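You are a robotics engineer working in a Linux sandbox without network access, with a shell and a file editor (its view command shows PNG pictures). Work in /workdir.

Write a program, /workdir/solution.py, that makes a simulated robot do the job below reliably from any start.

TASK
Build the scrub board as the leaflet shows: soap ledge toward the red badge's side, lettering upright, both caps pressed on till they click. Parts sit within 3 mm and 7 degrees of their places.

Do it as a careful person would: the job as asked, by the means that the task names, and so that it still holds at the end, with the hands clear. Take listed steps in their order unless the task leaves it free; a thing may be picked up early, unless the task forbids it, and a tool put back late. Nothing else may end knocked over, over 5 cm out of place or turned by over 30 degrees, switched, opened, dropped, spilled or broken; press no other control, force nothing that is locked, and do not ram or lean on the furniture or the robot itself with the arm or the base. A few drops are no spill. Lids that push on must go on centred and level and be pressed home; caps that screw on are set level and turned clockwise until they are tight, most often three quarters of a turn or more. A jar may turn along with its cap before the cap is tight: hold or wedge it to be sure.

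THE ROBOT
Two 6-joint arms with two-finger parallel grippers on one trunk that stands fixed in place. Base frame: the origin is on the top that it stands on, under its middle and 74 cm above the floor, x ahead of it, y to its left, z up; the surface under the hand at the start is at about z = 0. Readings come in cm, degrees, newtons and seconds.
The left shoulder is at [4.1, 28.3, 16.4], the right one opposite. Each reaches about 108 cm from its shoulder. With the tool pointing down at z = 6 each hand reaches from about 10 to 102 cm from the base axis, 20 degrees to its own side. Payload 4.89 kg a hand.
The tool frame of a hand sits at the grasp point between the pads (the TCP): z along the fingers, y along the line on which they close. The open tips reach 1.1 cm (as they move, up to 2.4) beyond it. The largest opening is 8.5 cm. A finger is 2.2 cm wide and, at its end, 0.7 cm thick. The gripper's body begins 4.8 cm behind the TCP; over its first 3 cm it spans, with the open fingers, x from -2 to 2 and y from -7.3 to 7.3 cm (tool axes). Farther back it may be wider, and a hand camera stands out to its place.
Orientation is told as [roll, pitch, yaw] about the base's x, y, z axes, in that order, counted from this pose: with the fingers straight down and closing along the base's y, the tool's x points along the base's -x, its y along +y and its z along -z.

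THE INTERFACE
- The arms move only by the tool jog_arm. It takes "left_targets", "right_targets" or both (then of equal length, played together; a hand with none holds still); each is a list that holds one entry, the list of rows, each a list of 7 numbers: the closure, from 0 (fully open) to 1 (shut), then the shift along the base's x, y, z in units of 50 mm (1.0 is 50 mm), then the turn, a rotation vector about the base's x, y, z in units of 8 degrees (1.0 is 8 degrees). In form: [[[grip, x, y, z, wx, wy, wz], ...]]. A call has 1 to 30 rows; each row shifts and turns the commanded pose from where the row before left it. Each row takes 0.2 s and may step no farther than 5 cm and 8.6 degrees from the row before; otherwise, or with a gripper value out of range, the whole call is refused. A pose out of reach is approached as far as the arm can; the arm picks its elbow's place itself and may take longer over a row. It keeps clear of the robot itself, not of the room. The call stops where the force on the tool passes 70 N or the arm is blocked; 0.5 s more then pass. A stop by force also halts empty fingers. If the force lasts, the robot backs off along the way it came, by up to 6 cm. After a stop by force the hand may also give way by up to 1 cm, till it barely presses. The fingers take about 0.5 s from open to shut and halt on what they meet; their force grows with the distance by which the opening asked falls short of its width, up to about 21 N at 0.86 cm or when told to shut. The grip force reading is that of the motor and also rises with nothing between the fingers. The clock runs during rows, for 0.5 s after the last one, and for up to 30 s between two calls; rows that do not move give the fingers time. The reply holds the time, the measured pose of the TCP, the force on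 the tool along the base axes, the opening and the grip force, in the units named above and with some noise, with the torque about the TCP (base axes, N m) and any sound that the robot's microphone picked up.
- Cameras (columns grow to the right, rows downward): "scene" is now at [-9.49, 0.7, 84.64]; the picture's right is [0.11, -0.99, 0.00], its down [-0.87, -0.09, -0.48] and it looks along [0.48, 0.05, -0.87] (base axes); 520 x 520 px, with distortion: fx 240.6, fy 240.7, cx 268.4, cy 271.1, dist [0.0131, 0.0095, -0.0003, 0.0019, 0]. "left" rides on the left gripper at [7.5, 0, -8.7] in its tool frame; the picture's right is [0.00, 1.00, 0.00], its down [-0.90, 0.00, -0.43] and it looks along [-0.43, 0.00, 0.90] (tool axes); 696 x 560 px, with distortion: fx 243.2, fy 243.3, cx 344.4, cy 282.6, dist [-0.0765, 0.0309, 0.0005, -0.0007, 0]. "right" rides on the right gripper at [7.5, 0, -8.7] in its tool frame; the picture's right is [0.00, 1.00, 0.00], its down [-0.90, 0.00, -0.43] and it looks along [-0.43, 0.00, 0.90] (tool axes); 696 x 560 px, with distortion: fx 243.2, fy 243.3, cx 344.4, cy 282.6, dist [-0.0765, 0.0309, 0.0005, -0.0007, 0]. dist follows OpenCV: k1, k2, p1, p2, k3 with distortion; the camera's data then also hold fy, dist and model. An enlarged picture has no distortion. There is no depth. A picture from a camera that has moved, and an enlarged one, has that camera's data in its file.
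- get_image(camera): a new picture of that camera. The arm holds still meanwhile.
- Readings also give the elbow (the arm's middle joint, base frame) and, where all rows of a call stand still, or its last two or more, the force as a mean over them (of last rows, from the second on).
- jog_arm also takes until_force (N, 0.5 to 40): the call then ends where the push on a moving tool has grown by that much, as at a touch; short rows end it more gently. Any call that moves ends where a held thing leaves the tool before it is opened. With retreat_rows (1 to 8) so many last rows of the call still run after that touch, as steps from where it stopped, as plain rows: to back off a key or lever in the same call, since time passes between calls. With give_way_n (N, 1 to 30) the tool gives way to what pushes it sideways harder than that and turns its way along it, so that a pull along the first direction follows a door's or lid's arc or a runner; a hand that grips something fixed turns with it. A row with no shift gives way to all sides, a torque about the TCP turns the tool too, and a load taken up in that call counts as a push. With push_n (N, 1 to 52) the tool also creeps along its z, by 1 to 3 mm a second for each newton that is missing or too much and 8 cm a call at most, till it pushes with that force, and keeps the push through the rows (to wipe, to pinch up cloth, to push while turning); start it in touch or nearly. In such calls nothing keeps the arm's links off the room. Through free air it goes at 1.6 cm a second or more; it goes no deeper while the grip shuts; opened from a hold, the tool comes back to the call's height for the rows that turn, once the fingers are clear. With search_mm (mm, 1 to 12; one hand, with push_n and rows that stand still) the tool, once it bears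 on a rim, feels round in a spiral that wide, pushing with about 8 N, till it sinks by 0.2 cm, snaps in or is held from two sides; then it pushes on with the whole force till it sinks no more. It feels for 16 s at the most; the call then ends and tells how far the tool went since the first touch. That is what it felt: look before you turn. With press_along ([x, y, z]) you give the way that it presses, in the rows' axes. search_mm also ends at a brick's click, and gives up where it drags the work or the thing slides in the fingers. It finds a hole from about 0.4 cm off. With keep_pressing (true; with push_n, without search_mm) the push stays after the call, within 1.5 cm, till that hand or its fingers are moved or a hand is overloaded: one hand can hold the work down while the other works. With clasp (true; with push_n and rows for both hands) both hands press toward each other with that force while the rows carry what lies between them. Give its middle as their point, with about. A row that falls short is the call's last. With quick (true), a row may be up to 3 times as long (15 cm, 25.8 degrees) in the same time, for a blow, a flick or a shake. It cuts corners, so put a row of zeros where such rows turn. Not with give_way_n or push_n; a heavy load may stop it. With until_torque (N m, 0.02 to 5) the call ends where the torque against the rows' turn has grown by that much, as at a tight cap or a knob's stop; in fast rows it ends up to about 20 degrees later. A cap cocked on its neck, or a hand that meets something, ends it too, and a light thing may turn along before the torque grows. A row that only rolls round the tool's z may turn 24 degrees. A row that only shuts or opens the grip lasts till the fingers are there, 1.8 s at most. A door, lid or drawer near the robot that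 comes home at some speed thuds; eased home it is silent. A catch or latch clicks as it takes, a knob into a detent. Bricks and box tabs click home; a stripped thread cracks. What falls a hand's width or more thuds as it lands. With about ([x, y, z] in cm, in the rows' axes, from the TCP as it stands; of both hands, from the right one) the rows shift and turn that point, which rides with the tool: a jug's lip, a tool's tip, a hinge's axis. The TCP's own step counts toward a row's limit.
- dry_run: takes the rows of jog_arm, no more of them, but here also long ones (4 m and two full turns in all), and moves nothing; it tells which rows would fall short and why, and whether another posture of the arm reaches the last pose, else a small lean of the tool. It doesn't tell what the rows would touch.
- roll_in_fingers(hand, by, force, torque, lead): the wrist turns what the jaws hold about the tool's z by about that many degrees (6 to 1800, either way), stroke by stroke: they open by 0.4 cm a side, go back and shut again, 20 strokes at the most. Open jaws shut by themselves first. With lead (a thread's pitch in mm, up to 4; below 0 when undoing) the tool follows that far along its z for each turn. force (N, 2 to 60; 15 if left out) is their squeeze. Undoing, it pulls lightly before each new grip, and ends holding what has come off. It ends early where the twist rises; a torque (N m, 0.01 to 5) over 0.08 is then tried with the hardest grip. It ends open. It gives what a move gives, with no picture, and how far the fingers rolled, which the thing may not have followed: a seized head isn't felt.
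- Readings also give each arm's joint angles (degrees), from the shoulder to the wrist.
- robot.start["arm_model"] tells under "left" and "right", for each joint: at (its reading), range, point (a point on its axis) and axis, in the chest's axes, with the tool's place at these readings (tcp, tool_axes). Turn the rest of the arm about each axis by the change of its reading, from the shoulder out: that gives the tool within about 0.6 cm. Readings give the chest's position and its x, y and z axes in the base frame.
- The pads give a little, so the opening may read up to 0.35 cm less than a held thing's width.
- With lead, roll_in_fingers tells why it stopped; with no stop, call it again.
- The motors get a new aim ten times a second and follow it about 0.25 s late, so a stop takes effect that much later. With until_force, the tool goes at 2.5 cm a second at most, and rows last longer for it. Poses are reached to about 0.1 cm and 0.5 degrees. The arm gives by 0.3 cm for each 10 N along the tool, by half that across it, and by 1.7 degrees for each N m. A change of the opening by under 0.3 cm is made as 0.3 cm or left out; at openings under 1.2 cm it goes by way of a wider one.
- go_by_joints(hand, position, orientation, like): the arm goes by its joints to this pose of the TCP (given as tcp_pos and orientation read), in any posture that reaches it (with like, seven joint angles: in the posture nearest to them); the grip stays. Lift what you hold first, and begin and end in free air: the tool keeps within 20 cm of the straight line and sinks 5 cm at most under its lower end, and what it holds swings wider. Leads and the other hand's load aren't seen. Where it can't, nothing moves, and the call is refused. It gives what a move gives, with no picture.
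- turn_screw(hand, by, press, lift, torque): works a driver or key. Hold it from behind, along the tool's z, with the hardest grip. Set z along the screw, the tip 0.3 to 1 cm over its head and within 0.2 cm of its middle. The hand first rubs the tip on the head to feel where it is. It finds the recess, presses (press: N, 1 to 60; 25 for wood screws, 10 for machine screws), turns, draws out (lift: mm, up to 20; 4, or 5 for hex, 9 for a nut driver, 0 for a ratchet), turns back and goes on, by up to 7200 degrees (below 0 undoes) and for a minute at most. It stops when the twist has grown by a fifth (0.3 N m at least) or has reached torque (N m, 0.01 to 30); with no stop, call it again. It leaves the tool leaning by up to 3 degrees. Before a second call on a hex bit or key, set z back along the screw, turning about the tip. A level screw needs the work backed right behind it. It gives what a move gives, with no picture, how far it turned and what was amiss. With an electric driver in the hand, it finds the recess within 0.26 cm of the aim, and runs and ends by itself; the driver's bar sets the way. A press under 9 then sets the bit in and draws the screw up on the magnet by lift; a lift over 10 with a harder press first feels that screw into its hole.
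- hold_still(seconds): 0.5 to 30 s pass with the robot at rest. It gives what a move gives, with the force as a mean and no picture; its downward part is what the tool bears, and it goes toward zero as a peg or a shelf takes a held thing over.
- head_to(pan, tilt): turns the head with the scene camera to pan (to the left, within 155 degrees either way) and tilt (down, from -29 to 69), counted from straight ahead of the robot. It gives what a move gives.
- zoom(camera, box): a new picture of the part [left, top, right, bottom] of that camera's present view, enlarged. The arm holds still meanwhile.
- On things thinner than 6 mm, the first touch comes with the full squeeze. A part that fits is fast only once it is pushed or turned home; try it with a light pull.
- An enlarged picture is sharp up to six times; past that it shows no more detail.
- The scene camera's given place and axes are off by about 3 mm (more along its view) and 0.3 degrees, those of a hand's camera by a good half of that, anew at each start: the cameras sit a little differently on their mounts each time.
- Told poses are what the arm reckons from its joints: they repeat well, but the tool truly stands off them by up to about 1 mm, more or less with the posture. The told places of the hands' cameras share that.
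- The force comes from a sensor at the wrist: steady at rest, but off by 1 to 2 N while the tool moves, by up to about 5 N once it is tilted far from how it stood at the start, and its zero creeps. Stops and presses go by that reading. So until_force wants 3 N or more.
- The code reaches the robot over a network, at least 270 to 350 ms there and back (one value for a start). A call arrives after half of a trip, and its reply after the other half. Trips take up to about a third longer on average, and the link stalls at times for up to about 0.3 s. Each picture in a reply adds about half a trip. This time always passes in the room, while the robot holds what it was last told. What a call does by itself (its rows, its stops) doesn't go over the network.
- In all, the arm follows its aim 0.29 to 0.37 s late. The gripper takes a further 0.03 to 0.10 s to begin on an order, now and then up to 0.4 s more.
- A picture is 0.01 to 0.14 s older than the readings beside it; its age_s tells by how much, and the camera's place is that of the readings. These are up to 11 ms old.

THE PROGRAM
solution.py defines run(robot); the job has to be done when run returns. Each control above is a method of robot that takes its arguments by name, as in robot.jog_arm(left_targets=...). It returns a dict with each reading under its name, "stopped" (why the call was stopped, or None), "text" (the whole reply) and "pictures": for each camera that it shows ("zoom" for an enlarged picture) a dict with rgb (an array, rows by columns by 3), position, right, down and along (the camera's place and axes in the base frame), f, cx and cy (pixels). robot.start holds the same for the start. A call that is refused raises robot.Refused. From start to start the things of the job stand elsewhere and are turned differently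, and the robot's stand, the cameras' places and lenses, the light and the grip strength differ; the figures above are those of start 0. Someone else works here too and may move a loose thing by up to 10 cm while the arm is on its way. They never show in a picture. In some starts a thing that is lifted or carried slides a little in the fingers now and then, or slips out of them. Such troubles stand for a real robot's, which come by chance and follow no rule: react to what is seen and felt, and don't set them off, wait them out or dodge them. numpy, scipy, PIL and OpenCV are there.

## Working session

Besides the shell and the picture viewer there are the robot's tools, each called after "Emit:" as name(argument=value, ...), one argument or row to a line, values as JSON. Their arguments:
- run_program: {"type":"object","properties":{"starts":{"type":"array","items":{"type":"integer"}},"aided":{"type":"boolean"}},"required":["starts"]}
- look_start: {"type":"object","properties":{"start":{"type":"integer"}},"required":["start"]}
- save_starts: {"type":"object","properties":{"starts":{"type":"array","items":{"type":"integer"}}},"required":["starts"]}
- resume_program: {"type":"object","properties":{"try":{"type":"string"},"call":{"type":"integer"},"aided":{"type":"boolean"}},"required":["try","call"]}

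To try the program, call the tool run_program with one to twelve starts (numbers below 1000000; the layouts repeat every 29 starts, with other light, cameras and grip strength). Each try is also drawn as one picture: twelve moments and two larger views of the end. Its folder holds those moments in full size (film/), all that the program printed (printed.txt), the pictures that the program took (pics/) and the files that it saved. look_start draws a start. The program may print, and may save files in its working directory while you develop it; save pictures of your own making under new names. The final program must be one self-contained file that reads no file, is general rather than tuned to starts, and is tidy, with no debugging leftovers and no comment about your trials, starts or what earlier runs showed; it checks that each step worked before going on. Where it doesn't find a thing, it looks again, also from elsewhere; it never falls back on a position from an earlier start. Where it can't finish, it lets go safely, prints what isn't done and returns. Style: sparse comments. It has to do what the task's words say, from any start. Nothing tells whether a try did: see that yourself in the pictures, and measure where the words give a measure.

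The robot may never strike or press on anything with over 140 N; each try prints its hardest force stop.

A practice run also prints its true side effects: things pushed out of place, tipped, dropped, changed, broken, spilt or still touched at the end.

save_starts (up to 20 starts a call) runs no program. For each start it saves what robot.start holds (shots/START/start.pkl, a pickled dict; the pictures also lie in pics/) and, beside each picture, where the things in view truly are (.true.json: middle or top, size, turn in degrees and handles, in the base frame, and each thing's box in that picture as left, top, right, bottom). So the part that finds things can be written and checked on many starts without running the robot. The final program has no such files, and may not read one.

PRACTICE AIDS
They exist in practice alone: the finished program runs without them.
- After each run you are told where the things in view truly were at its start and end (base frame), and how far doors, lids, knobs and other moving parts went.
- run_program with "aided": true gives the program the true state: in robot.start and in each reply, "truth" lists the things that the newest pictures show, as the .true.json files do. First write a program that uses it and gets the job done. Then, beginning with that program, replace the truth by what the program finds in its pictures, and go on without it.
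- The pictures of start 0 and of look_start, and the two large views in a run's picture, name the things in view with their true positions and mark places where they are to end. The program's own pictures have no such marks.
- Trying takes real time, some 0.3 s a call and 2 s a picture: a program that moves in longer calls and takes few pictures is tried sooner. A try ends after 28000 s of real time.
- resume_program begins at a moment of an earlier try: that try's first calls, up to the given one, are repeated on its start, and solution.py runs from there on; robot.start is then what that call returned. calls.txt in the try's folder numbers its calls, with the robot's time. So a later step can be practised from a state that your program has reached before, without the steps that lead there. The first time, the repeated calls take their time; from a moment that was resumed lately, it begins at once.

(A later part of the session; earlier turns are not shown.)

```bash
cd /workdir && cat src/e_room.py
```

```text
# ---------------------------------------------------------------- planning

Grasp = collections.namedtuple('Grasp', 'T width cost skew firm', defaults=(0, True))
Pick = collections.namedtuple('Pick', 'arm grasp opening cost drag', defaults=(None,))
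BACK_OFF = shift(z=-6)
SKIM = shift(z=1.2)
PITCHES = (0, 10, -10, 20, -20, 30, -30, 42, -42)
CLEARANCES = ((0, 0.7, 2.0), (3, 0.25, 1.3), (8, 0.05, 0.9))  # cost, margin round the hand, play in the fingers
ENTRY_GAP = 0.7
LONGEST_SLIDE = 9.6
SELF_MARGIN = 4.3
TABLE = Thing('table', pose(), Shape(envelope=[box(-60, 140, -140, 140, -20, 0)]))
MAST = [box(-14, 8.2, -3, 3, 6.5, 12.5), box(-20, 3, -3, 3, 0, 25), box(-20, -1, -3, 3, 25, 70),
        *(box(-x, x, -y, y, 0, 10) for x, y in ((5.6, 3.2), (4.6, 4.6), (3.2, 5.6)))]
WALL, SHELF, LAUNDRY = box(36.5, 99, -99, 99, 0, 99), box(5, 99, -99, 99, 66.5, 99), box(-22, 99, 50, 99, 0, 16)


def fixtures(x, y):
    """What to keep off: the robot's mast, and the furniture round a parts board at this place."""
    return Thing('fixtures', pose(), Shape(envelope=[*MAST, *(b + (x, y, 0) for b in (WALL, SHELF, LAUNDRY))]))


def sphere_gap(a, b):
    return (np.linalg.norm(a[:, None, :3] - b[:, :3], axis=2) - a[:, None, 3] - b[:, 3]).min()


def lean(T):
    return angle(T[:3, 2], -Z)


def cap_grasps():
    for yaw, pitch in itertools.product(range(0, 360, 15), range(-180, 180, 15)):
        tilt = math.radians(min(abs(pitch), 180 - abs(pitch), 45))
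        depth = min(0.55, (0.9 - 1.1 * math.sin(tilt)) / math.cos(tilt))
        for lift, aside in itertools.product((0, 0.5) if depth > 0.2 else (0,), (0, 0.55, -0.55)):
            T = turn(Z, yaw) @ turn(Y, pitch) @ DOWN @ shift(aside, 0, depth - lift - tip_reach(2.2))
            yield Grasp(T, 2.2, abs(pitch) / 10 + 4 * lift + 6 * abs(aside))
    for yaw, flip, depth in itertools.product(range(0, 360, 15), (90, -90), (0.5, 0.05)):
        yield Grasp(turn(Z, yaw) @ turn(X, flip) @ shift(z=depth - tip_reach(2.1)), 2.1, 14 - depth)


def bar_grasps(kind):
    for roll, yaw in itertools.product((0, 90, 180, -90), (0, 180)):
        side = turn(X, roll) @ turn(Z, yaw)
        corners = apply(inv(side), Thing(kind, pose()).corners)
        (end, y0, z0), (_, y1, z1) = corners.min(0), corners.max(0)
        offsets = (2.3, 3, 1.6, 0, -2.3, -3, 4.5, -4.5) if roll % 180 == 0 else (-3, 3, -4.5, 4.5, 0)
        lifts = (1.5, 2.6) if z1 - z0 > 3 else (0.45, 1.1, 1.47) if z1 - z0 > 1.95 else (0.32, 0.7, 0.85)
        for (rank, offset), (high, lift), pitch, skew in itertools.product(
                enumerate((*offsets, end + 2, -end - 2, end + 1.1, -end - 1.1)), enumerate(lifts), PITCHES, (0, 12, -12)):
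            lift += np.sin(np.radians(np.abs([pitch, skew]))) @ (1.1, (y0 - y1) / 2)
            tips = shift(offset, (y0 + y1) / 2, z0 + lift)
            T = side @ tips @ turn(Y, pitch) @ DOWN @ shift(z=-tip_reach(y1 - y0))
            if high < 2 or abs(pitch) < 15:
                yield Grasp(T, y1 - y0, rank / 2 + 2.5 * high + abs(pitch) / 7 + abs(skew) / 3, skew, abs(offset) < 4 and high < 2)


@functools.cache
def grasps_of(kind):
    """The ways to hold a part, as tool poses in the part's frame, the handiest first.
    Only a firm grasp, near the middle, keeps the part from swinging down."""
    return sorted(cap_grasps() if kind == 'cap' else bar_grasps(kind), key=lambda g: g.cost)


def handy_grasps(part):
    """The best few of the firm grasps from above; a cap's lean toward its top."""
    reach = 49 if part.kind == 'cap' else 33
    grasps = [g for g in grasps_of(part.kind) if g.firm and not g.skew and lean(part.T @ g.T) < reach
              and abs((part.T @ g.T)[2, 1]) < 0.3]
    return [g for g in grasps[:24] if part.kind != 'cap' or g.cost < grasps[0].cost + 1]


def grasp_pose(part, grasp):
    """Where the tool closes. With a skew, the pads roll the part into line."""
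    return part.T @ turn(X, grasp.skew) @ grasp.T


def same_looks(kind):
    """The turns that leave a part as it was."""
    if kind == 'cap':
        return [turn(Z, a) for a in range(0, 360, 30)]
    return [pose(), turn(Z, 180), turn(X, 180), turn(Y, 180)][:{'ledge': 1, 'panel': 2}.get(kind, 4)]


def entry_height(kind, seat):
    """How far above its seat a part is just clear of the frame."""
    top = DOWEL_TOP if kind in ('rail', 'cap') else POST_TOP
    return top + ENTRY_GAP - seat[2] - SHAPES[kind].bounds[0, 2]


class Room:
    """What is known of the things on the table, and the free ways between them."""

    def __init__(self, start):
        self.arms = [Arm(name, start) for name in ('left', 'right')]
        self.fixtures = fixtures(32, 3)
        self.board = self.frame = self.leaflet = self.bare = None
        self.loose = []

    def other(self, arm):
        return self.arms[arm is self.arms[0]]

    def things(self, but=None):
        return [t for t in (self.frame, self.leaflet, *self.loose) if t and t is not but]

    def hand(self, T, opening):
        return Thing('hand', T, hand_shape(round(opening, 1)))

    def view(self, arm, T, picture=None, rival=None):
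        other, links = self.other(arm), arm.links(T)
        blockers = [Thing('hand', T, Shape(envelope=hand_boxes(arm.opening)[:-1])),
                    self.hand(*(rival or (other.tool, other.opening))), self.fixtures]
        spheres = np.vstack([(arm.spheres if links is None else links)[:WRIST.start],
                             other.links(rival[0]) if rival else other.spheres])
        told = T @ arm.mount if picture is None else camera_pose(picture)
        return View(picture or arm.picture, told, arm, T, blockers, spheres)

    def is_free(self, arm, T, opening, margin=0.8, but=None, load=None, rival=None, load_margin=-0.2):
        """Whether the arm fits at this pose. The other arm is at the rival's pose and opening, or where it is now."""
        other, links = self.other(arm), arm.links(T)
        rival_links = other.spheres if rival is None else other.links(rival[0])
        if links is None or rival_links is None:
            return False
        if min(sphere_gap(links[WRIST], links[UPPER_ARM]), sphere_gap(links[MOVING], rival_links)) < SELF_MARGIN:
            return False
        hand, spheres = self.hand(T, opening), np.vstack([rival_links, links[UPPER_ARM]])
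        if not hand.is_clear_of(spheres[:, :3], spheres[:, 3] + SELF_MARGIN - 0.4):
            return False
        points, centres, radii = apply(T, hand.shape.skin), links[MOVING, :3], links[MOVING, 3]
        if not all(t.is_clear_of(points, 0.08) and t.is_clear_of(centres, radii + 1) for t in (TABLE, self.board) if t):
            return False
        things = [*self.things(but), self.fixtures, self.hand(*(rival or (other.tool, other.opening)))]
        if not all(t.is_clear_of(points, margin) and t.is_clear_of(centres, radii + margin + 0.5) for t in things):
            return False
        load = load and load.at(T @ load.T)
        return not load or (load.is_clear_of(spheres[:, :3], spheres[:, 3] - 1.5)
                            and all(t.is_clear_of(apply(load.T, load.shape.skin), load_margin) for t in things))

    def climb(self, arm, T, opening, **checks):
        """A free straight way from this pose to the height of travel."""
        for direction in (Z, -T[:3, 2], *(Z + 0.4 * d for d in (X, Y, -Y, -X)), Z + 0.7 * X):
            top = shift(*direction * (TRAVEL_Z - T[2, 3]) / max(direction[2], 0.3)) @ T
            path = straight(T, top, 2.5)
            if all(self.is_free(arm, P, opening, **checks) for P in path):
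                return path
        return None

    def way(self, arm, goal, opening, but=None):
        """A free way for the arm and its load to the goal: straight if it is near, else over the things."""
        start, checks = arm.aim, dict(margin=0.25, but=but, load=arm.held)
        path = straight(start, goal, 2.5)
        if len(path) < 7 and all(self.is_free(arm, P, opening, **checks) for P in path):
            return path
        up = self.climb(arm, start, opening, **checks) or straight(start, at_height(start, max(start[2, 3] * bool(arm.held), TRAVEL_Z)), 2.5)
        down = self.climb(arm, goal, opening, **checks)
        if down is None:
            return None
        levels = [upright_tool(*T[:3, 3], heading(T @ DOWN)) for T in (up[-1], down[-1])]
        wide = [shift(y=12 * arm.side) @ T for T in (up[-1], down[-1])]
        detours = [[], levels, [arm.home], [upright_tool(45, 15 * arm.side, TRAVEL_Z)], wide[:1], wide[1:], wide]
        for room, stops in itertools.product((1.8, -0.2) if arm.held else (0,), detours):
            stops = [up[-1], *stops, down[-1]]
            legs = [arm.route(A, B) for A, B in zip(stops, stops[1:])]
            if None not in legs and all(self.is_free(arm, P, opening, load_margin=room, **checks) for leg in legs for P in leg):
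                return (up if distance(start, up[-1]) > 0.3 else []) + sum(legs, []) + down[-2::-1] + [goal]
        return None

    def parked(self, arm):
        return self.other(arm).home, FULL_OPENING

    def viewpoint(self, arms, points, eye, but=None, yaw=None, rivals=None):
        """The arm and tool pose with the best sight of the points from about this eye.
        The other arm is parked, or else moves between the rivals' poses."""
        options, steps = [], [-12, -6, 0, 6, 12] if rivals else [-6, 0, 6]
        for arm, a, step in itertools.product(arms, range(0, 360, 45), grid(steps, steps, [0])):
            T = upright_tool(0, 0, TRAVEL_Z, a + (yaw or 0))
            T[:2, 3] += (eye + step - (T @ arm.mount)[:3, 3])[:2]
            if arm.links(T) is not None:
                turning = abs(arm.twist(T) - (arm.twist(arm.aim) or 0)) if yaw is None else 8 * min(a, 360 - a)
                options.append((0.012 * np.linalg.norm(step) + turning / 1200 + 0.15 * (arm is not arms[0]), arm, T))
        best = (-9, None, None)
        for cost, arm, T in sorted(options, key=lambda o: o[0]):
            others = rivals or [self.parked(arm)]
            if 1 - cost > best[0] and all(self.is_free(arm, T, FULL_OPENING, rival=rival) for rival in others):
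                sight = self.view(arm, T, rival=others[0]).sees(points, self.things(but)).mean()
                if sight - cost > best[0] and (not rivals or self.way(arm, T, arm.opening)):
                    best = sight - cost, arm, T
        return best[1:]

    def lookout(self, holder, T, seat):
        """Where the other hand sees a part that the holder has over its seat, and stays out of the holder's way."""
        arm, load = self.other(holder), holder.held.at(T @ holder.held.T)
        points = np.vstack([load.corners, apply(self.frame.T, grid([-9, 9], [-1.3, 1.3], [21, 24]))])
        eye = load.place + 28 * unit((arm.base - load.place) * (1, 1, 0))
        depth = min(entry_height(load.kind, seat), 12)
        rivals = [(shift(*step) @ T, holder.opening) for step in (0 * Z, -depth * Z, 2 * unit(eye - load.place))]
        return self.viewpoint([arm], points, eye, self.frame, rivals=[r for r in rivals if holder.links(r[0]) is not None])[1]

    def seating(self, arm, kind, grip, width, seat, margin=0.15):
        """The part's pose in the frame when seated with this grip, and how far above it the hand has to let go."""
        def is_free(T, height):
            P = shift(*self.frame.T[:3, 2] * height) @ T
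            return self.is_free(arm, P, width + 1.6, margin, rival=self.parked(arm))

        options, top = [], entry_height(kind, seat) + 1
        slide = min(LONGEST_SLIDE, top - 3.5) if kind in ('zinc', 'wood') else 0
        for look in same_looks(kind):
            T = self.frame.T @ shift(*seat) @ look @ grip
            if lean(T) < 44 and arm.links(T) is not None:
                options.append((abs(arm.twist(T)), shift(*seat) @ look, T))
        for _, seated, T in sorted(options, key=lambda o: o[0]):
            if all(is_free(T, height) for height in np.arange(slide, top + 1, 1.0)):
                return seated, min(itertools.takewhile(lambda h: is_free(T, h), np.linspace(slide, 0, 33)))
        return None

    def way_in(self, arm, seated):
        """Dips one end of a slanted part in its groove, shifts it home and levels it, so that the other end fits."""
        flush = shift(z=entry_height(arm.held.kind, seated[:3, 3]) - ENTRY_GAP) @ seated @ inv(arm.held.T)
        for end in np.array([-1, 1]) * (1 if flush[0, 3] > 0 else -1):
            corner = shift(8 * end, 0, POST_TOP)
            stops = [self.frame.T @ shift(out * end, 0, -depth) @ corner @ turn(Y, slant * end) @ inv(corner) @ flush
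                     for out, depth, slant in ((-0.25, -ENTRY_GAP, 5), (-0.25, 0.7, 5), (0.08, 0.7, 5), (0.12, 0.9, 0), (0, 1.2, 0))]
            if all(self.is_free(arm, T, arm.opening, 0.1) for T in stops):
                break
        return stops

    def reaches(self, arm, part, grasp, opening, margin):
        T, checks = grasp_pose(part, grasp), dict(margin=margin, but=part, rival=self.parked(arm))
        return (all(self.is_free(arm, P, opening, **checks) for P in (T, *straight(T, T @ BACK_OFF, 2)))
                and self.climb(arm, T @ BACK_OFF, opening, **checks) is not None)

    def lifts(self, pick, part):
        return self.climb(pick.arm, grasp_pose(part, pick.grasp), pick.grasp.width, margin=0.05, but=part,
                          load=part.at(inv(pick.grasp.T)), rival=self.parked(pick.arm)) is not None

    def picks(self, part, grasps, clearances=CLEARANCES, wanted=lambda grasp: True):
        """Those of the grasps that an arm can reach: the roomy ones first, then the tight ones."""
        options = []
        for arm, grasp in itertools.product(self.arms, grasps):
            T = grasp_pose(part, grasp)
            level = 0.15 if part.kind == 'cap' else abs((part.T @ grasp.T)[2, 1]) if grasp.skew else 0.6
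            if lean(T) < 49 and abs(T[2, 1]) < level and arm.wrist(T[:3, 3], T[:3, 2]):
                options.append((grasp.cost + abs(arm.twist(T)) / 200 + 0.6 * (arm.side * part.place[1] < 0), arm, grasp))
        options.sort(key=lambda o: o[0])
        for (extra, margin, play), (cost, arm, grasp) in itertools.product(clearances, options):
            if wanted(grasp) and self.reaches(arm, part, grasp, grasp.width + play, margin):
                yield Pick(arm, grasp, grasp.width + play, cost + extra)

    def is_handy(self, part, grasps):
        return any(self.lifts(pick, part) for pick in self.picks(part, grasps, CLEARANCES[:1]))

    def plan_pick(self, part, seat=None):
        """How to pick a part up: if there is one, with a grasp by which it can go straight to its seat."""
        def suits(grasp):
            return seat and min(lean(look @ grasp.T) for look in same_looks(part.kind)[:4]) < 36

        detour = None
        for pick in self.picks(part, [g for g in grasps_of(part.kind) if g.firm], wanted=lambda g: not detour or suits(g)):
            if self.lifts(pick, part):
                if not seat or suits(pick.grasp) and self.seating(pick.arm, part.kind, pick.grasp.T, pick.grasp.width, seat, 0.35):
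                    return pick
                detour = detour or pick._replace(cost=pick.cost + 30)
        return detour

    def plan_drag(self, part):
        """How to drag a part, just off the ground, to a place where it can be picked up."""
        picks = list(itertools.islice(self.picks(part, grasps_of(part.kind)), 12))
        moves = sorted(grid(range(-12, 13, 3), range(-12, 13, 3), (0, 25, -25, 50, -50)), key=lambda m: math.hypot(*m / (1, 1, 6)))
        roll = max((0, 90, 180, -90), key=lambda roll: (part.T @ turn(X, -roll))[2, 2])
        rest = copy.copy(self)
        rest.loose = [t for t in self.loose if t is not part]
        for x, y, yaw in moves[1:] if picks else ():
            drag = shift(x, y) @ shift(*part.place) @ turn(Z, yaw) @ shift(*-part.place)
            moved = part.at(drag @ part.T)
            if not all(t.is_clear_of(apply(moved.T, part.shape.skin), 2.5) for t in (*rest.things(), self.fixtures)):
                continue
            pick = next((p for p in picks if self.drags(p, part, drag)), None)
            if part.kind != 'cap':
                moved.T = flat(*moved.T[:3, 3], heading(moved.T)) @ turn(X, roll)
            moved.T = shift(z=BOARD_TOP + 0.1 - moved.corners[:, 2].min()) @ moved.T
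            if pick and rest.is_handy(moved, handy_grasps(moved)):
                return pick._replace(drag=drag)
        return None

    def drags(self, pick, part, drag):
        T = SKIM @ grasp_pose(part, pick.grasp)
        overlap = min(t.gap(apply(part.T, part.shape.skin)).min() for t in (*self.things(part), self.fixtures))
        checks = dict(margin=0.05, but=part, rival=self.parked(pick.arm), load=part.at(inv(T) @ shift(z=0.2) @ part.T),
                      load_margin=min(overlap, 0) - 0.2)
        return (self.is_free(pick.arm, drag @ T, pick.grasp.width + 1.6, **checks)
                and all(self.is_free(pick.arm, P, pick.grasp.width, **checks) for P in straight(T, drag @ T, 1.0, 5.0)))

    def plan_handover(self, giver, seat):
        """Where the giver holds out its part, and the grasp with which the other hand takes it at right angles."""
        taker, held = self.other(giver), giver.held
        grip = inv(held.T)
        grasps = [g for g in grasps_of(held.kind) if not g.skew and abs(g.T[0, 2]) < 0.01 and abs(angle(g.T[:3, 2], grip[:3, 2]) - 90) < 25
                  and 5 < abs(g.T[0, 3] - grip[0, 3]) < 8]
        direct = [g for g in grasps if self.seating(taker, held.kind, g.T, g.width, seat, 0.35)]
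        places = sorted(grid(range(22, 50, 5), range(-24, 25, 6), (14, 22, 30, 36)), key=lambda p: p[2] + abs(p[1]) / 4)
        for grasp, place, yaw in itertools.product((direct or grasps)[:4], places, (0, 25, -25)):
            both = pose(axes=axes_from(grip[:3, 2] + grasp.T[:3, 2], grip[:3, 2] - grasp.T[:3, 2]))
            P = flat(*place, yaw - 90 * giver.side) @ turn(X, 180) @ inv(both)
            given, taken, opening = P @ grip, P @ grasp.T, grasp.width + 2
            if (all(self.is_free(giver, T, giver.opening + 1.6, 0.5, rival=(taken, grasp.width)) for T in (given, given @ BACK_OFF))
                    and all(self.is_free(taker, T, opening, 0.5, rival=(given, giver.opening)) for T in (taken, taken @ BACK_OFF))
                    and self.is_free(giver, given, giver.opening, 2, load=held, rival=self.parked(giver))
                    and self.climb(giver, given @ BACK_OFF, giver.opening + 1.6, rival=(taken, grasp.width), margin=0.3)
                    and self.climb(taker, taken @ BACK_OFF, opening, rival=(given, giver.opening), margin=0.3)
                    and self.way(giver, given, giver.opening)):
                return given, grasp
        return None

    def plan_set_down(self, arm):
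        """The tool pose that sets the held part on a free spot from which it can be picked up well.
        A cap is set down more upright than it was."""
        held, grip = arm.held, inv(arm.held.T)
        if held.kind == 'cap':
            pitch = angle(grip[:3, 2], -Z)
            tilt = max(pitch - 45, 0) if pitch < 68 else max(pitch - 45, 90) if pitch < 155 else 180
            rest = turn(grip[:3, 1] * np.sign(np.cross(grip[:3, 2], -Z) @ grip[:3, 1] + 1e-9), tilt)
        else:
            rest = min((turn(X, roll) for roll in (0, 90, 180, -90)), key=lambda R: lean(R @ grip))
        low = min(apply(rest, held.shape.edges[:, :3])[:, 2].min(),
                  apply(rest @ grip, self.hand(grip, arm.opening).shape.skin)[:, 2].min() + 0.1)
        things, handy = [*self.things(), self.fixtures], handy_grasps(held.at(rest))
        spots = grid(np.arange(14, 62, 3), np.arange(-38, 46, 3), [0])
        spots[:, 2] = floor_height(self.board, spots) - low
        remote = np.linalg.norm(spots - (36, 24 * arm.side, 0), axis=1) + 12 * (floor_height(self.board, spots) == 0)
        gaps = np.min([t.gap(spots) for t in things], 0)
        for room, k, yaw in itertools.product((9, 5, 2.5), np.argsort(remote), (0, 90, 180, 270, 45, 135, 225, 315)):
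            if gaps[k] > room:
                part = held.at(flat(*spots[k], heading(self.board.T) + yaw) @ rest)
                T, skin = part.T @ grip, apply(part.T, held.shape.skin)
                if (self.is_bare(part) and all(t.is_clear_of(skin, room) for t in things)
                        and self.is_free(arm, shift(z=0.3) @ T, arm.opening + 1.6)
                        and self.is_handy(part, handy) and self.way(arm, shift(z=2) @ T, arm.opening)):
                    return T
        return None

    def is_bare(self, part):
        """Whether the part would stand wholly on the flat of the board, or wholly on table that was seen to be empty."""
        ground = apply(part.T, part.shape.skin) * (1, 1, 0)
        ground = np.vstack([ground + step for step in grid([-1, 1], [-1, 1], [0])])
        heights = floor_height(self.board, ground)
        if heights.any():
            return heights.all() and self.board.is_clear_of(ground + 1.5 * Z, 0.3)
        cells = np.rint((ground - MAP[0, 0])[:, :2] / CELL).astype(int)
        return self.bare[tuple(np.clip(cells, 0, np.array(self.bare.shape) - 1).T)].all()
```

```bash
cd /workdir && sed -n 1,280p src/f_job.py
```

```text
# ---------------------------------------------------------------- the robot

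class Setback(Exception):
    """Something went other than planned; a new look round may put it right."""


class Worker(Room):
    """Moves the arms and takes the pictures."""

    def __init__(self, robot):
        super().__init__(robot.start)
        self.robot, self.stopped, self.heard = robot, None, ''

    def call(self, control, **arguments):
        try:
            reply = getattr(self.robot, control)(**arguments)
        except self.robot.Refused as refusal:
            for arm in self.arms:
                arm.aim = arm.tool
            raise Setback(f'the robot refused: {refusal}') from refusal
        for arm in self.arms:
            if arm.name + '_tcp_pos' in reply:
                arm.read(reply)
        self.stopped, self.heard = reply['stopped'], self.heard + str(reply.get('heard', ''))
        for arm in self.arms:
            if arm.held and arm.opening < arm.width - 0.6:
                kind, arm.held, arm.aim = arm.held.kind, None, arm.tool
                raise Setback(f'the {kind} slipped out')
        return reply

    def follow(self, arm, path, **options):
        """Tells whether the hand got to the end of the path."""
        for first in range(0, len(path), 30):
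            rows = []
            for T in path[first:first + 30]:
                rows.append([float(v) for v in (arm.closure, *(T - arm.aim)[:3, 3] / 5, *rotvec(arm.aim, T) / 8)])
                arm.aim = T
            self.call('jog_arm', **{arm.name + '_targets': [rows]}, **options)
            if self.stopped or distance(arm.tool, arm.aim) > 1.5 or 'push_n' in options:
                arm.aim = arm.tool
                return False
        return True

    def move(self, arm, *stops, step=2.0, **options):
        legs = [straight(A, B, step, min(8.0, 8 * step)) for A, B in zip((arm.aim, *stops), stops)]
        return self.follow(arm, sum(legs, []), **options)

    def set_opening(self, arm, opening):
        arm.closure = float(np.clip(1 - opening / FULL_OPENING, 0, 1))
        self.follow(arm, [arm.aim] * 3)

    def go(self, arm, goal, opening=None, but=None):
        """Moves by a free way, with the other arm out of it. An empty hand takes the opening at the top."""
        path = self.way(arm, goal, max(opening or 0, arm.opening), but)
        if path is None and opening is not None and opening < arm.opening - 0.3:
            self.set_opening(arm, opening)
            path = self.way(arm, goal, opening, but)
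        if path is None:
            raise Setback(f'no free way for the {arm.name} arm')
        if opening is not None:
            arm.closure = 1 - opening / FULL_OPENING
        if not self.follow(arm, path):
            raise Setback(f'the {arm.name} arm was stopped: {self.stopped}')
        arm.aim = between(arm.aim, arm.tool, 0.5)

    def rise(self, arm, but=None):
        if arm.aim[2, 3] < TRAVEL_Z - 1:
            path = self.climb(arm, arm.aim, arm.opening, margin=0.0, but=but, load=arm.held)
            self.follow(arm, path or straight(arm.aim, at_height(arm.aim, TRAVEL_Z), 2.5))

    def park(self, arm, alone=False):
        """Takes the arm home; the other one first if that is in its way."""
        if distance(arm.aim, arm.home) > 2:
            if not alone and not self.way(arm, arm.home, arm.opening):
                self.park(self.other(arm), True)
            self.go(arm, arm.home)

    def look(self, arm, points=None):
        """A new view of the hand's camera, enlarged round the points if there are any."""
        if points is not None:
            wide = self.view(arm, arm.tool)
            size, pixels = np.array(wide.rgb.shape[1::-1]), wide.project(points)
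            pixels = np.clip(pixels, 0, size)
            half = size * np.clip((np.ptp(pixels, axis=0) / size).max() * 0.55 + 0.02, 1 / 12, 0.5)
            middle = np.clip((pixels.min(0) + pixels.max(0)) / 2, half, size - half)
            if half[0] < 0.4 * size[0]:
                reply = self.call('zoom', camera=arm.name, box=[int(v) for v in (*middle - half, *middle + half)])
                return self.view(arm, arm.tool, reply['pictures']['zoom'])
        picture = self.call('get_image', camera=arm.name)['pictures'][arm.name]
        return self.view(arm, arm.tool, picture)

    def look_from(self, eye, thing, points, arms=None, yaw=None):
        arms = arms or sorted(self.arms, key=lambda arm: -arm.side * thing.place[1])
        arm, T = self.viewpoint(arms, points, eye, thing, yaw)
        if arm is None:
            raise Setback(f'no place from which to see the {thing.kind}')
        self.park(self.other(arm))
        self.go(arm, T)
        return self.look(arm, np.vstack([points + step for step in grid([-1, 1], [-1, 1], [0])]))


# ---------------------------------------------------------------- the job

# Where the hands look round from: x, y toward the arm's own side, yaw.
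SURVEYS = [[(47, 30, 0), (47, 8, 0), (24, 8, 0), (28, 26, 0)],
           [(30, 34, 70), (52, 22, -90), (38, 0, 90), (20, 14, -60)],
           [(56, 14, 0), (36, 16, 45), (18, 18, 0), (36, 40, -45)]]
MOST_SETBACKS = 20


class Builder(Worker):
    def __init__(self, robot):
        super().__init__(robot)
        self.done = self.surveys = 0
        self.blanks, self.offered = [], False

    def survey(self):
        """Looks round with both hands, each time from other places, and finds all that is not yet built in."""
        views = []
        for arm in self.arms:
            self.park(self.other(arm))
            for x, y, yaw in SURVEYS[0] + (SURVEYS[1 + self.surveys % 2] if self.surveys else []):
                T = upright_tool(x, y * arm.side, TRAVEL_Z, yaw * arm.side)
                if self.way(arm, T, FULL_OPENING):
                    self.go(arm, T, FULL_OPENING)
                    views.append(self.look(arm))
            if arm.grey is None:
                arm.grey = table_colour([v for v in views if v.arm is arm])
        self.surveys += 1
        self.locate_fixed_things(views)
        self.locate_parts(views)
        while self.offered and self.done < len(STEPS) and self.lacks(STEPS[self.done][0]):
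            if not self.confirm_step(self.arms):
                break

    def lacks(self, kind):
        """Whether fewer loose parts of this kind are known than are still needed."""
        return sum(t.kind == kind for t in self.loose) < sum(k == kind for k, _ in STEPS[self.done:])

    def locate_fixed_things(self, views):
        board = self.board or find_board(views)
        if board is None or board.score < 0.4:
            raise Setback('the parts board is not in sight')
        self.board, self.fixtures = board, fixtures(*board.place[:2])
        frame = self.frame and fit(self.frame, (0.3, 0.3, 0.05, 0.3, 0.3, 1.5), views)
        if frame and frame.score > SURE:
            self.frame = frame
        else:
            self.frame = None
            self.study_frame(find_frame(frame_shape(self.done), views, board), views)
        leaflet = find_leaflet(views, board)
        if leaflet and leaflet.score > 0.5:
            self.leaflet = leaflet

    def study_frame(self, frame, views):
        """Looks at the frame from both sides, which tells the badge's side and trues up the cameras."""
        if frame is None or frame.score < 0.4:
            raise Setback('the frame is not in sight')
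        close = [self.look_from(frame.place + 8 * side * frame.T[:3, 1], frame, frame.corners, [arm], heading(frame.T) + yaw)
                 for arm in self.arms[::-1] for side, yaw in ((1, 0), (-1, 180))]
        adjust([frame, self.board], [(0.2, 0.2, 0.1, 0.5, 0.5, 0.5), (0.2, 0.2, 0.01, 0.01, 0.01, 0.5)],
               views + close, arms=self.arms)
        for T in sorted((frame.T, frame.T @ turn(Z, 180)), key=lambda T: -T[0, 1]) if frame.score > 0.5 else ():
            badge = apply(T, grid(np.linspace(-2.7, 2.7, 19), [-1.26], [2.1, 2.4, 2.7]))
            view = self.look_from(frame.place - 19 * T[:3, 1], frame, badge)
            if colour_share('cap', badge, [view], [frame]) > 0.3:
                self.frame = frame.at(T)
                return
        raise Setback('the badge is not in sight')

    def locate_parts(self, views):
        """Finds the loose parts. Where too few of a kind are sure, the doubtful ones get a closer look."""
        self.loose, doubtful = [], []
        fixed, wanted = self.things(), collections.Counter(kind for kind, _ in STEPS[self.done:])
        charts = functools.cache(lambda height: Chart(views, floor_height(self.board, MAP) + height, fixed))
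        self.bare = cv2.erode(cv2.blur(charts(1.1).evidence('table'), (3, 3)), np.ones((9, 9))) > 0.6
        for kind in filter(wanted.get, ('cap', 'ledge', 'wood', 'rail', 'panel', 'zinc')):
            found = (find_caps(views, fixed, charts) + caps_on(self.frame, views) if kind == 'cap'
                     else find_bars(kind, wanted[kind], views, self.board, self.things(), charts, self.blanks))
            self.loose += [t for t in found[:wanted[kind]] if t.score > SURE]
            doubtful += [t for t in found[:wanted[kind] + 2] if t not in self.loose]
        for part in sorted(doubtful, key=lambda t: -t.score):
            if self.lacks(part.kind) and all(t.gap(body_points(part)).mean() > 0.5 for t in self.loose):
                self.inspect(part)

    def inspect(self, part):
        """Looks closely at a part from several sides. Gives its new fit, or None if it is not there, and the views."""
        bearings = (0, 120, 240) if part.kind == 'cap' else (90, 270)
        others, swing = self.things(part), heading(part.T) + (0, 0, 30, -30)[self.surveys % 4]
        views = [self.look_from(part.place + apply(turn(Z, swing + a), 13 * X), part, part.corners) for a in bearings]
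        if part.kind == 'cap':
            seen = fit_cap(part.place, views, self.board, others)
        else:
            rolls = [roll for *_, some in LIES[part.kind] for roll in some]
            seen = fit_bar(part.kind, *part.place[:2], heading(part.T), rolls, views, self.board, others, True)
        self.loose = [t for t in self.loose if t is not part]
        if seen.score < (0.35 if part.kind == 'cap' else 0.47):
            self.blanks.append(part)
            return None, views
        if part.kind == 'panel':
            up = lettering_up(seen, views, others)
            if abs(up) < 0.1:
                return None, views
            seen.T = seen.T if up > 0 else seen.T @ turn(Y, 180)
        self.loose.append(seen)
        return seen, views

    def take(self, arm, part, grasp, opening, views=()):
        """Closes the hand on a part, after a last look from close by."""
        self.go(arm, grasp_pose(part, grasp) @ BACK_OFF, opening, part)
        view, others = self.look(arm), self.things(part)
        if fit(part, (0.2, 0.2, 0.2, 2, 2, 2), [view], others).score < 0.42:
            raise Setback(f'the {part.kind} is no longer where it was')
        goal = grasp_pose(fit(part, (0.15, 0.15, 0.1, 2, 1, 1), [*views, view], others), grasp)
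        self.move(arm, goal @ shift(z=-3.5), step=1.0)
        if not self.move(arm, goal, step=0.4, until_force=5):
            self.follow(arm, [arm.aim @ shift(z=-0.25)])
        if distance(arm.tool, goal) < 0.7:
            self.set_opening(arm, 0)
        if distance(arm.tool, goal) > 0.7 or not -0.5 < arm.opening - grasp.width < 0.3:
            self.set_opening(arm, opening)
            self.move(arm, arm.aim @ BACK_OFF, step=1.5)
            raise Setback(f'the grip on the {part.kind} failed')
        arm.held, arm.width = part.at(inv(grasp.T)), grasp.width
        self.loose = [t for t in self.loose if t is not part]

    def check_hold(self, arm, views):
        """Measures how the part sits in the hand."""
        kind = arm.held.kind
        load, others = arm.load(), self.things()
        closing = np.abs(arm.held.T[1, :3])
        if kind == 'cap':
            load.T = pose(load.place, axes_from(load.T[:3, 2], np.cross(arm.tool[:3, 1], load.T[:3, 2])))
            closing = Y
        doubt = np.hstack([0.03 + 0.2 * (1 - closing), 0.4 + 2 * closing])
        seen = fit(load, doubt, views, others)
        if seen.score < SURE:
            swung = [load.at(arm.tool @ turn(Y, a) @ inv(arm.tool) @ load.T) for a in range(-30, 31, 6)]
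            other = best_of(fit(t, doubt * (1 + 1.5 * (doubt == doubt[:3].max())), views, others) for t in swung)
            seen = other if other.score > seen.score + 0.04 else seen
        if seen.score < (0.52 if kind == 'cap' else 0.4):
            raise Setback(f'the {kind} is not seen well in the hand')
        arm.held = seen.at(inv(arm.tool) @ seen.T)
        arm.held.score = seen.score

    def release(self, arm):
        self.set_opening(arm, arm.width + 1.6)
        part, arm.held, arm.source = arm.load(), None, None
        return part

    def set_down(self, arm):
        self.park(self.other(arm))
        goal = self.plan_set_down(arm)
        goal = arm.source if goal is None else goal
        if goal is None:
            raise Setback(f'no free spot for the {arm.held.kind}')
        self.go(arm, shift(z=2) @ goal)
        return self.lay_down(arm, goal[2, 3] - 0.1)

    def lay_down(self, arm, lowest):
        self.move(arm, at_height(arm.aim, lowest), step=0.25, until_force=3)
        part = self.release(arm)
        self.loose.append(part)
        self.move(arm, arm.aim @ shift(z=-4), step=1.0)
        self.rise(arm, part)
        return part

    def hand_over(self, giver, seat):
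        taker = self.other(giver)
        self.park(taker)
        plan = self.plan_handover(giver, seat)
        if plan is None:
            raise Setback(f'no room to turn the {giver.held.kind}')
        self.go(giver, plan[0])
        view = self.look(giver)
        self.check_hold(giver, [view])
        self.take(taker, giver.load(), plan[1], plan[1].width + 2, [view])
        self.release(giver)
```

```bash
cd /workdir && sed -n 281,600p src/f_job.py; cat src/z_dev.py
```

```text
        self.move(giver, giver.aim @ BACK_OFF, step=1.0)
        self.park(giver)
        return taker

    def pick(self, part, seat=None):
        """Picks the part up, if need be after dragging it out. Gives the arm that holds it, or None if there is no way."""
        for _ in range(3):
            seen, views = self.inspect(part)
            if seen is None:
                raise Setback(f'the {part.kind} is not where it was')
            plan = self.plan_pick(seen, seat) or self.plan_drag(seen)
            if plan is None:
                break
            arm = plan.arm
            self.park(self.other(arm))
            self.take(arm, seen, plan.grasp, plan.opening, views)
            arm.source = arm.aim
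            if plan.drag is None:
                self.rise(arm)
                self.check_hold(arm, [self.look(arm)])
                return arm
            self.move(arm, SKIM @ arm.source, step=0.4)
            self.move(arm, SKIM @ plan.drag @ arm.source, step=0.5, until_force=8)
            part = self.lay_down(arm, arm.source[2, 3] - BOARD_TOP)
        return None

    def put_aside(self, part):
        arm = self.pick(part)
        return arm and self.set_down(arm)

    def fetch(self, kind, seat):
        """Picks up the handiest part of this kind; parts that lie in its way are put aside."""
        for _ in range(4):
            parts = [t for t in self.loose if t.kind == kind]
            if len(parts) > 1 and kind != 'cap':
                parts.sort(key=lambda t: getattr(self.plan_pick(t, seat), 'cost', 99) - 5 * t.score)
            arm = next(filter(None, (self.pick(t, seat) for t in parts)), None)
            if arm or not parts:
                return arm
            gaps = {t: min(p.gap(apply(t.T, t.shape.skin)).min() for p in parts) for t in self.loose if t.kind != kind}
            if not any(self.put_aside(t) for t in sorted(gaps, key=gaps.get) if gaps[t] < 7):
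                break
        return None

    def regrip(self, arm, seat):
        if arm.held.kind == 'cap' or any(lean(look @ inv(arm.held.T)) < 50 for look in same_looks(arm.held.kind)):
            return self.pick(self.set_down(arm), seat)
        return self.hand_over(arm, seat)

    def side_views(self, holder):
        """What the other hand sees of the frame's top, shifted so that the frame lies where the holder sees it."""
        view = self.look(self.other(holder), apply(self.frame.T, grid([-11, 11], [-2, 2], [17, 29])))
        seen = fit(self.frame, (0.15, 0.15, 0.1, 0.1, 0.1, 0.2), [view], [holder.load()])
        view.told = self.frame.T @ inv(seen.T) @ view.told
        view.correct()
        return [view] if seen.score > 0.4 else []

    def track_frame(self, arm, view, first=None):
        """Measures the frame in this view, and in the first one too; since then it must not have moved."""
        doubt = np.array([0.25, 0.25, 0.04, 0.3, 0.1, 1.0])
        frame = best_of(fit(self.frame, doubt * share, [view], [arm.load()]) for share in (0.3, 1))
        if frame.score < 0.45 or first and np.abs(frame.corners - self.frame.corners).max() > 0.3:
            raise Setback('the frame is no longer where it was')
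        view.blockers.append(arm.load())
        self.frame = fit(frame, doubt / 2, [first, view] if first else [view])
        view.blockers.pop()

    def over_seat(self, arm, seated, height, aside=0.0):
        return self.frame.T @ shift(0, aside, height) @ seated @ inv(arm.held.T)

    def plan_seating(self, arm, seat):
        return self.seating(arm, arm.held.kind, inv(arm.held.T), arm.width, seat)

    def hover(self, arm, seat, entry):
        """Holds the part level beside the frame's top and measures both. Gives the view."""
        view = None
        for _ in range(3):
            plan, before = self.plan_seating(arm, seat), arm.held
            if plan is None:
                break
            beside = self.over_seat(arm, plan[0], entry, math.copysign(5, (inv(self.frame.T) @ arm.aim)[1, 3]))
            self.go(arm, at_height(beside, max(TRAVEL_Z, beside[2, 3])))
            view = self.look(arm)
            self.track_frame(arm, view)
            self.check_hold(arm, [view])
            view.blockers.append(arm.load())
            if np.linalg.norm(rotvec(before.T, arm.held.T)) < 6:
                break
        return view

    def insert(self, arm, seat):
        """Lines the held part up with the frame, lowers it as far as the hand can go, and lets it go.
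        Tells whether that worked."""
        entry, up = entry_height(arm.held.kind, seat), self.frame.T[:3, 2]
        for _ in range(3):
            self.park(self.other(arm))
            first = self.hover(arm, seat, entry)
            plan = self.plan_seating(arm, seat)
            if plan is None:
                break
            self.offered = True
            self.go(arm, self.over_seat(arm, plan[0], entry + 0.3))
            post = self.lookout(arm, arm.aim, seat)
            if post is not None:
                self.go(self.other(arm), post)
            view = self.look(arm)
            self.track_frame(arm, view, first)
            self.check_hold(arm, [view, *self.side_views(arm)])
            plan = self.plan_seating(arm, seat)
            if plan is None:
                break
            top = self.over_seat(arm, plan[0], entry + 1.5)
            if self.lower(arm, *plan, entry):
                self.release(arm)
            self.move(arm, shift(*up * ((top - arm.aim)[:3, 3] @ up)) @ arm.aim)
            if arm.held is None:
                return True
        return False

    def lower(self, arm, seated, lowest, entry):
        """Tells whether the part went in. It is checked once its ends should be in the frame."""
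        def descend(*stops, step=0.25, force=4):
            self.move(arm, *stops, step=step, until_force=force)
            return (inv(self.frame.T @ shift(*seated[:3, 3])) @ arm.load().T)[2, 3]

        inside, kind = entry - ENTRY_GAP - 1.2, arm.held.kind
        if kind == 'cap':
            return descend(self.over_seat(arm, seated, entry), self.over_seat(arm, seated, 0), step=0.2) < entry - ENTRY_GAP - 0.25
        stops = [self.over_seat(arm, seated, h) for h in (entry, inside)] if kind == 'rail' else self.way_in(arm, seated)
        if descend(*stops, force=5 if kind == 'rail' else 9) > inside + 0.3:
            return False
        self.check_hold(arm, [self.look(arm), *self.side_views(arm)])
        if np.abs(apply(inv(self.frame.T), arm.load().corners)[:, 2].reshape(2, 4).min(1)
                  - (seated[2, 3] + inside + SHAPES[kind].bounds[0, 2])).max() > 0.7:
            return False
        goal = self.over_seat(arm, seated, lowest or -0.1)
        return any(descend(goal, step=0.5, force=force) < lowest + 0.4 for force in (4, 7))

    def press_cap(self, seat, arms):
        """Presses the cap with the shut fingertips; tells whether it clicked."""
        above = self.frame.T @ shift(*seat) @ shift(z=1.05 + tip_reach(0) + 1.5)
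        options = [(arm, above @ turn(Z, yaw) @ DOWN) for arm in arms for yaw in range(0, 360, 30)]
        options = [(arm, T) for arm, T in options if self.is_free(arm, T, 0, rival=self.parked(arm))]
        if not options:
            return False
        arm, T = min(options, key=lambda o: distance(o[0].aim, o[1]) + abs(o[0].twist(o[1]) - o[0].twist(o[0].aim)) / 30)
        self.park(self.other(arm))
        self.go(arm, T @ shift(z=-2), 0)
        self.set_opening(arm, 0)
        self.move(arm, T, step=1)
        self.move(arm, T @ shift(z=1.8), step=0.2, until_force=4)
        for force in (16, 26, 36):
            if not self.clicked():
                self.follow(arm, [arm.aim] * 8, push_n=force)
        self.move(arm, arm.aim @ shift(z=-4), step=1)
        return self.clicked()

    def clicked(self):
        return 'snap' in self.heard or 'click' in self.heard

    def is_seated(self, arms):
        """Looks from the side, and in doubt from the other side too, whether the part of this step is in its seat."""
        kind, seat = STEPS[self.done]
        part = Thing(kind, self.frame.T @ shift(*seat))
        points = np.vstack([part.corners, apply(part.T, 3 * np.vstack([np.eye(3), -np.eye(3)]))])
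        near = -1 if kind == 'ledge' else np.sign(-self.frame.T[0, 1])
        for side in (near, -near):
            view = self.look_from(part.place + 14 * side * self.frame.T[:3, 1], self.frame, points, arms)
            frame = fit(Thing('frame', self.frame.T, frame_shape(self.done + 1)), (0.08, 0.1, 0.05, 0.2, 0.1, 0.4), [view])
            if shows_seated(view, self.frame if kind == 'cap' else self.frame.at(frame.T), kind, seat):
                return True
        return False

    def clear_the_way(self):
        """Moves aside those parts that the frame would shut in after the next step."""
        now, later = self.frame, Thing('frame', self.frame.T, frame_shape(self.done + 1))
        for part in [t for t in self.loose if now.gap(t.corners).min() < 8]:
            self.frame = later
            blocked = self.plan_pick(part) is None
            self.frame = now
            if blocked and self.plan_pick(part):
                self.put_aside(part)

    def do_step(self):
        kind, seat = STEPS[self.done]
        self.clear_the_way()
        arm, self.heard = self.fetch(kind, seat), ''
        for tries in range(7):
            if arm is None or tries == 6:
                raise Setback(f'the {kind} does not go in' if arm else f'no {kind} can be picked up')
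            if self.insert(arm, seat):
                break
            arm = self.regrip(arm, seat)
        if not self.confirm_step([arm]):
            raise Setback(f'the {kind} is not in its seat')
        self.offered = False

    def confirm_step(self, arms):
        """Goes on to the next step if the part of this one is in its seat. A cap is pressed home first."""
        kind, seat = STEPS[self.done]
        if not self.is_seated(arms):
            return False
        if kind == 'cap' and not (self.clicked() or self.press_cap(seat, arms)):
            raise Setback('the cap did not click')
        self.done, self.heard = self.done + 1, ''
        self.frame = Thing('frame', self.frame.T, frame_shape(self.done))
        return True

    def let_go(self):
        for arm in self.arms:
            self.rise(arm)
        for arm in self.arms:
            if arm.held:
                self.set_down(arm)

    def build(self):
        setbacks, lost = 0, True
        while self.done < len(STEPS) and setbacks < MOST_SETBACKS:
            try:
                if lost:
                    self.let_go()
                    self.survey()
                    lost = False
                else:
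                    self.do_step()
            except (Setback, ArithmeticError, LookupError, ValueError) as setback:
                print(f'Step {self.done + 1}: {setback}.')
                setbacks, lost = setbacks + 1, True

    def finish(self):
        self.let_go()
        for arm in self.arms:
            self.park(arm)


def run(robot):
    builder = Builder(robot)
    builder.build()
    try:
        builder.finish()
    except Setback as setback:
        print(f'At the end: {setback}.')
    missing = [kind for kind, _ in STEPS[builder.done:]]
    print('Not done: ' + ', '.join(missing) if missing else 'The scrub board is built.')


# DEV
import pickle, sys, time, traceback
MOST_SETBACKS = 7
LOG = []
LINES = []
_print = print
def note(*a):
    LINES.append(' '.join(map(str, a)))
    if not KEEP: open('log.txt', 'a').write(LINES[-1] + '\n')
def print(*a, **k):
    note(*a); _print(*a, **k)
    if sys.exc_info()[0] not in (None, Setback): note(traceback.format_exc()); _print(traceback.format_exc())
def show(T): return '(%.2f %.2f %.2f|%.1f %.1f %.1f)' % (*T[:3, 3], *Rotation.from_matrix(T[:3, :3]).as_euler('ZYX', degrees=True))
def brief(v):
    if isinstance(v, Thing): return '%s %.2f %s' % (v.kind, v.score, show(v.T))
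    if isinstance(v, Pick): return brief(tuple(v))
    if isinstance(v, Arm): return v.name
    if isinstance(v, Grasp): return 'G[%s w%.1f c%.1f]' % (show(v.T), v.width, v.cost)
    if isinstance(v, View): return 'view%d' % getattr(v, 'n', -1)
    if isinstance(v, np.ndarray): return show(v) if v.shape == (4, 4) else str(v.round(2)) if v.size < 7 else '..'
    if isinstance(v, (tuple, list)): return '[' + ', '.join(map(brief, v)) + ']'
    if isinstance(v, float): return '%.2f' % v
    return str(v)
def traced(cls, name, after=None):
    f = getattr(cls, name)
    def g(self, *a, **k):
        r = f(self, *a, **k)
        note('  #%d %s %s -> %s %s' % (len(LOG), name, brief(a), brief(r), after(self, *a) if after else ''))
        return r
    setattr(cls, name, g)
for n in ('inspect', 'plan_drag', 'put_aside', 'plan_handover', 'plan_set_down', 'lower', 'lookout', 'press_cap', 'hand_over'):
    traced(Builder, n)
_fit = fit
FITS = []
def fit(*a, **k):
    t = _fit(*a, **k); FITS.append(t); del FITS[:-4]; return t
_ss = shows_seated
def shows_seated(view, frame, kind, seat):
    r = _ss(view, frame, kind, seat)
    note('  #%d seated? %s %s %s -> %s' % (len(LOG), kind, brief(view), brief(FITS[-1]), r))
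    return r
traced(Builder, 'take', lambda s, arm, *a: 'open %.2f last %.2f' % (arm.opening, FITS[-2].score))
_ch = Builder.check_hold
def check_hold(self, arm, views):
    _ch(self, arm, views)
    if views: note('  #%d hold %s %s F %s' % (len(LOG), brief(views), brief(arm.held), brief(self.frame)[6:]))
Builder.check_hold = check_hold
traced(Builder, 'study_frame', lambda s, *a: brief(s.frame) + brief([a.camera_fix for a in s.arms]))
traced(Builder, 'survey', lambda s: '\n      ' + '\n      '.join(brief(t) for t in [s.board] + s.things()))
VIEWS = []
KEEP = False
import warnings; warnings.filterwarnings('ignore', 'Gimbal')
_look = Builder.look
def look(self, *a):
    v = _look(self, *a); v.n = len(VIEWS); VIEWS.append(v if KEEP else None); return v
Builder.look = look
class Recorder:
    def __init__(self, robot): self.robot, self.start, self.Refused = robot, robot.start, robot.Refused; self.keep('start', {}, robot.start)
    def keep(self, name, k, r):
        LOG.append((name, k, dict(r, pictures={c: {a: b for a, b in p.items() if a != 'rgb'} for c, p in r.get('pictures', {}).items()})))
    def __getattr__(self, name):
        def f(**k):
            r = getattr(self.robot, name)(**k); self.keep(name, k, r)
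            notes = [l for l in r['text'].split('\n') if l.startswith(('heard', 'note')) or 'reach' in l or 'would meet' in l]
            if r['stopped'] or notes:
                h = 'left' if 'left_targets' in k else 'right'
                note('  #%d t=%.0f %s | %s | z %.2f F %s' % (len(LOG) - 1, r['time_s'], (r['stopped'] or '').replace('the force on the tool changed by as much as was asked','force').split(';')[0], notes, r[h + '_tcp_pos'][2], r[h + '_contact_force']))
            return r
        return f
_run = run
def run(robot):
    t0 = time.process_time()
    try: _run(Recorder(robot))
    except Exception as e:
        if type(e).__name__ == 'EndOfTape': raise
        print(traceback.format_exc())
    finally:
        pickle.dump(LOG, open('log.pkl', 'wb'))
        import resource
        print('cpu %.0f' % (time.process_time() - t0), 'MB', resource.getrusage(0).ru_maxrss >> 10)
```

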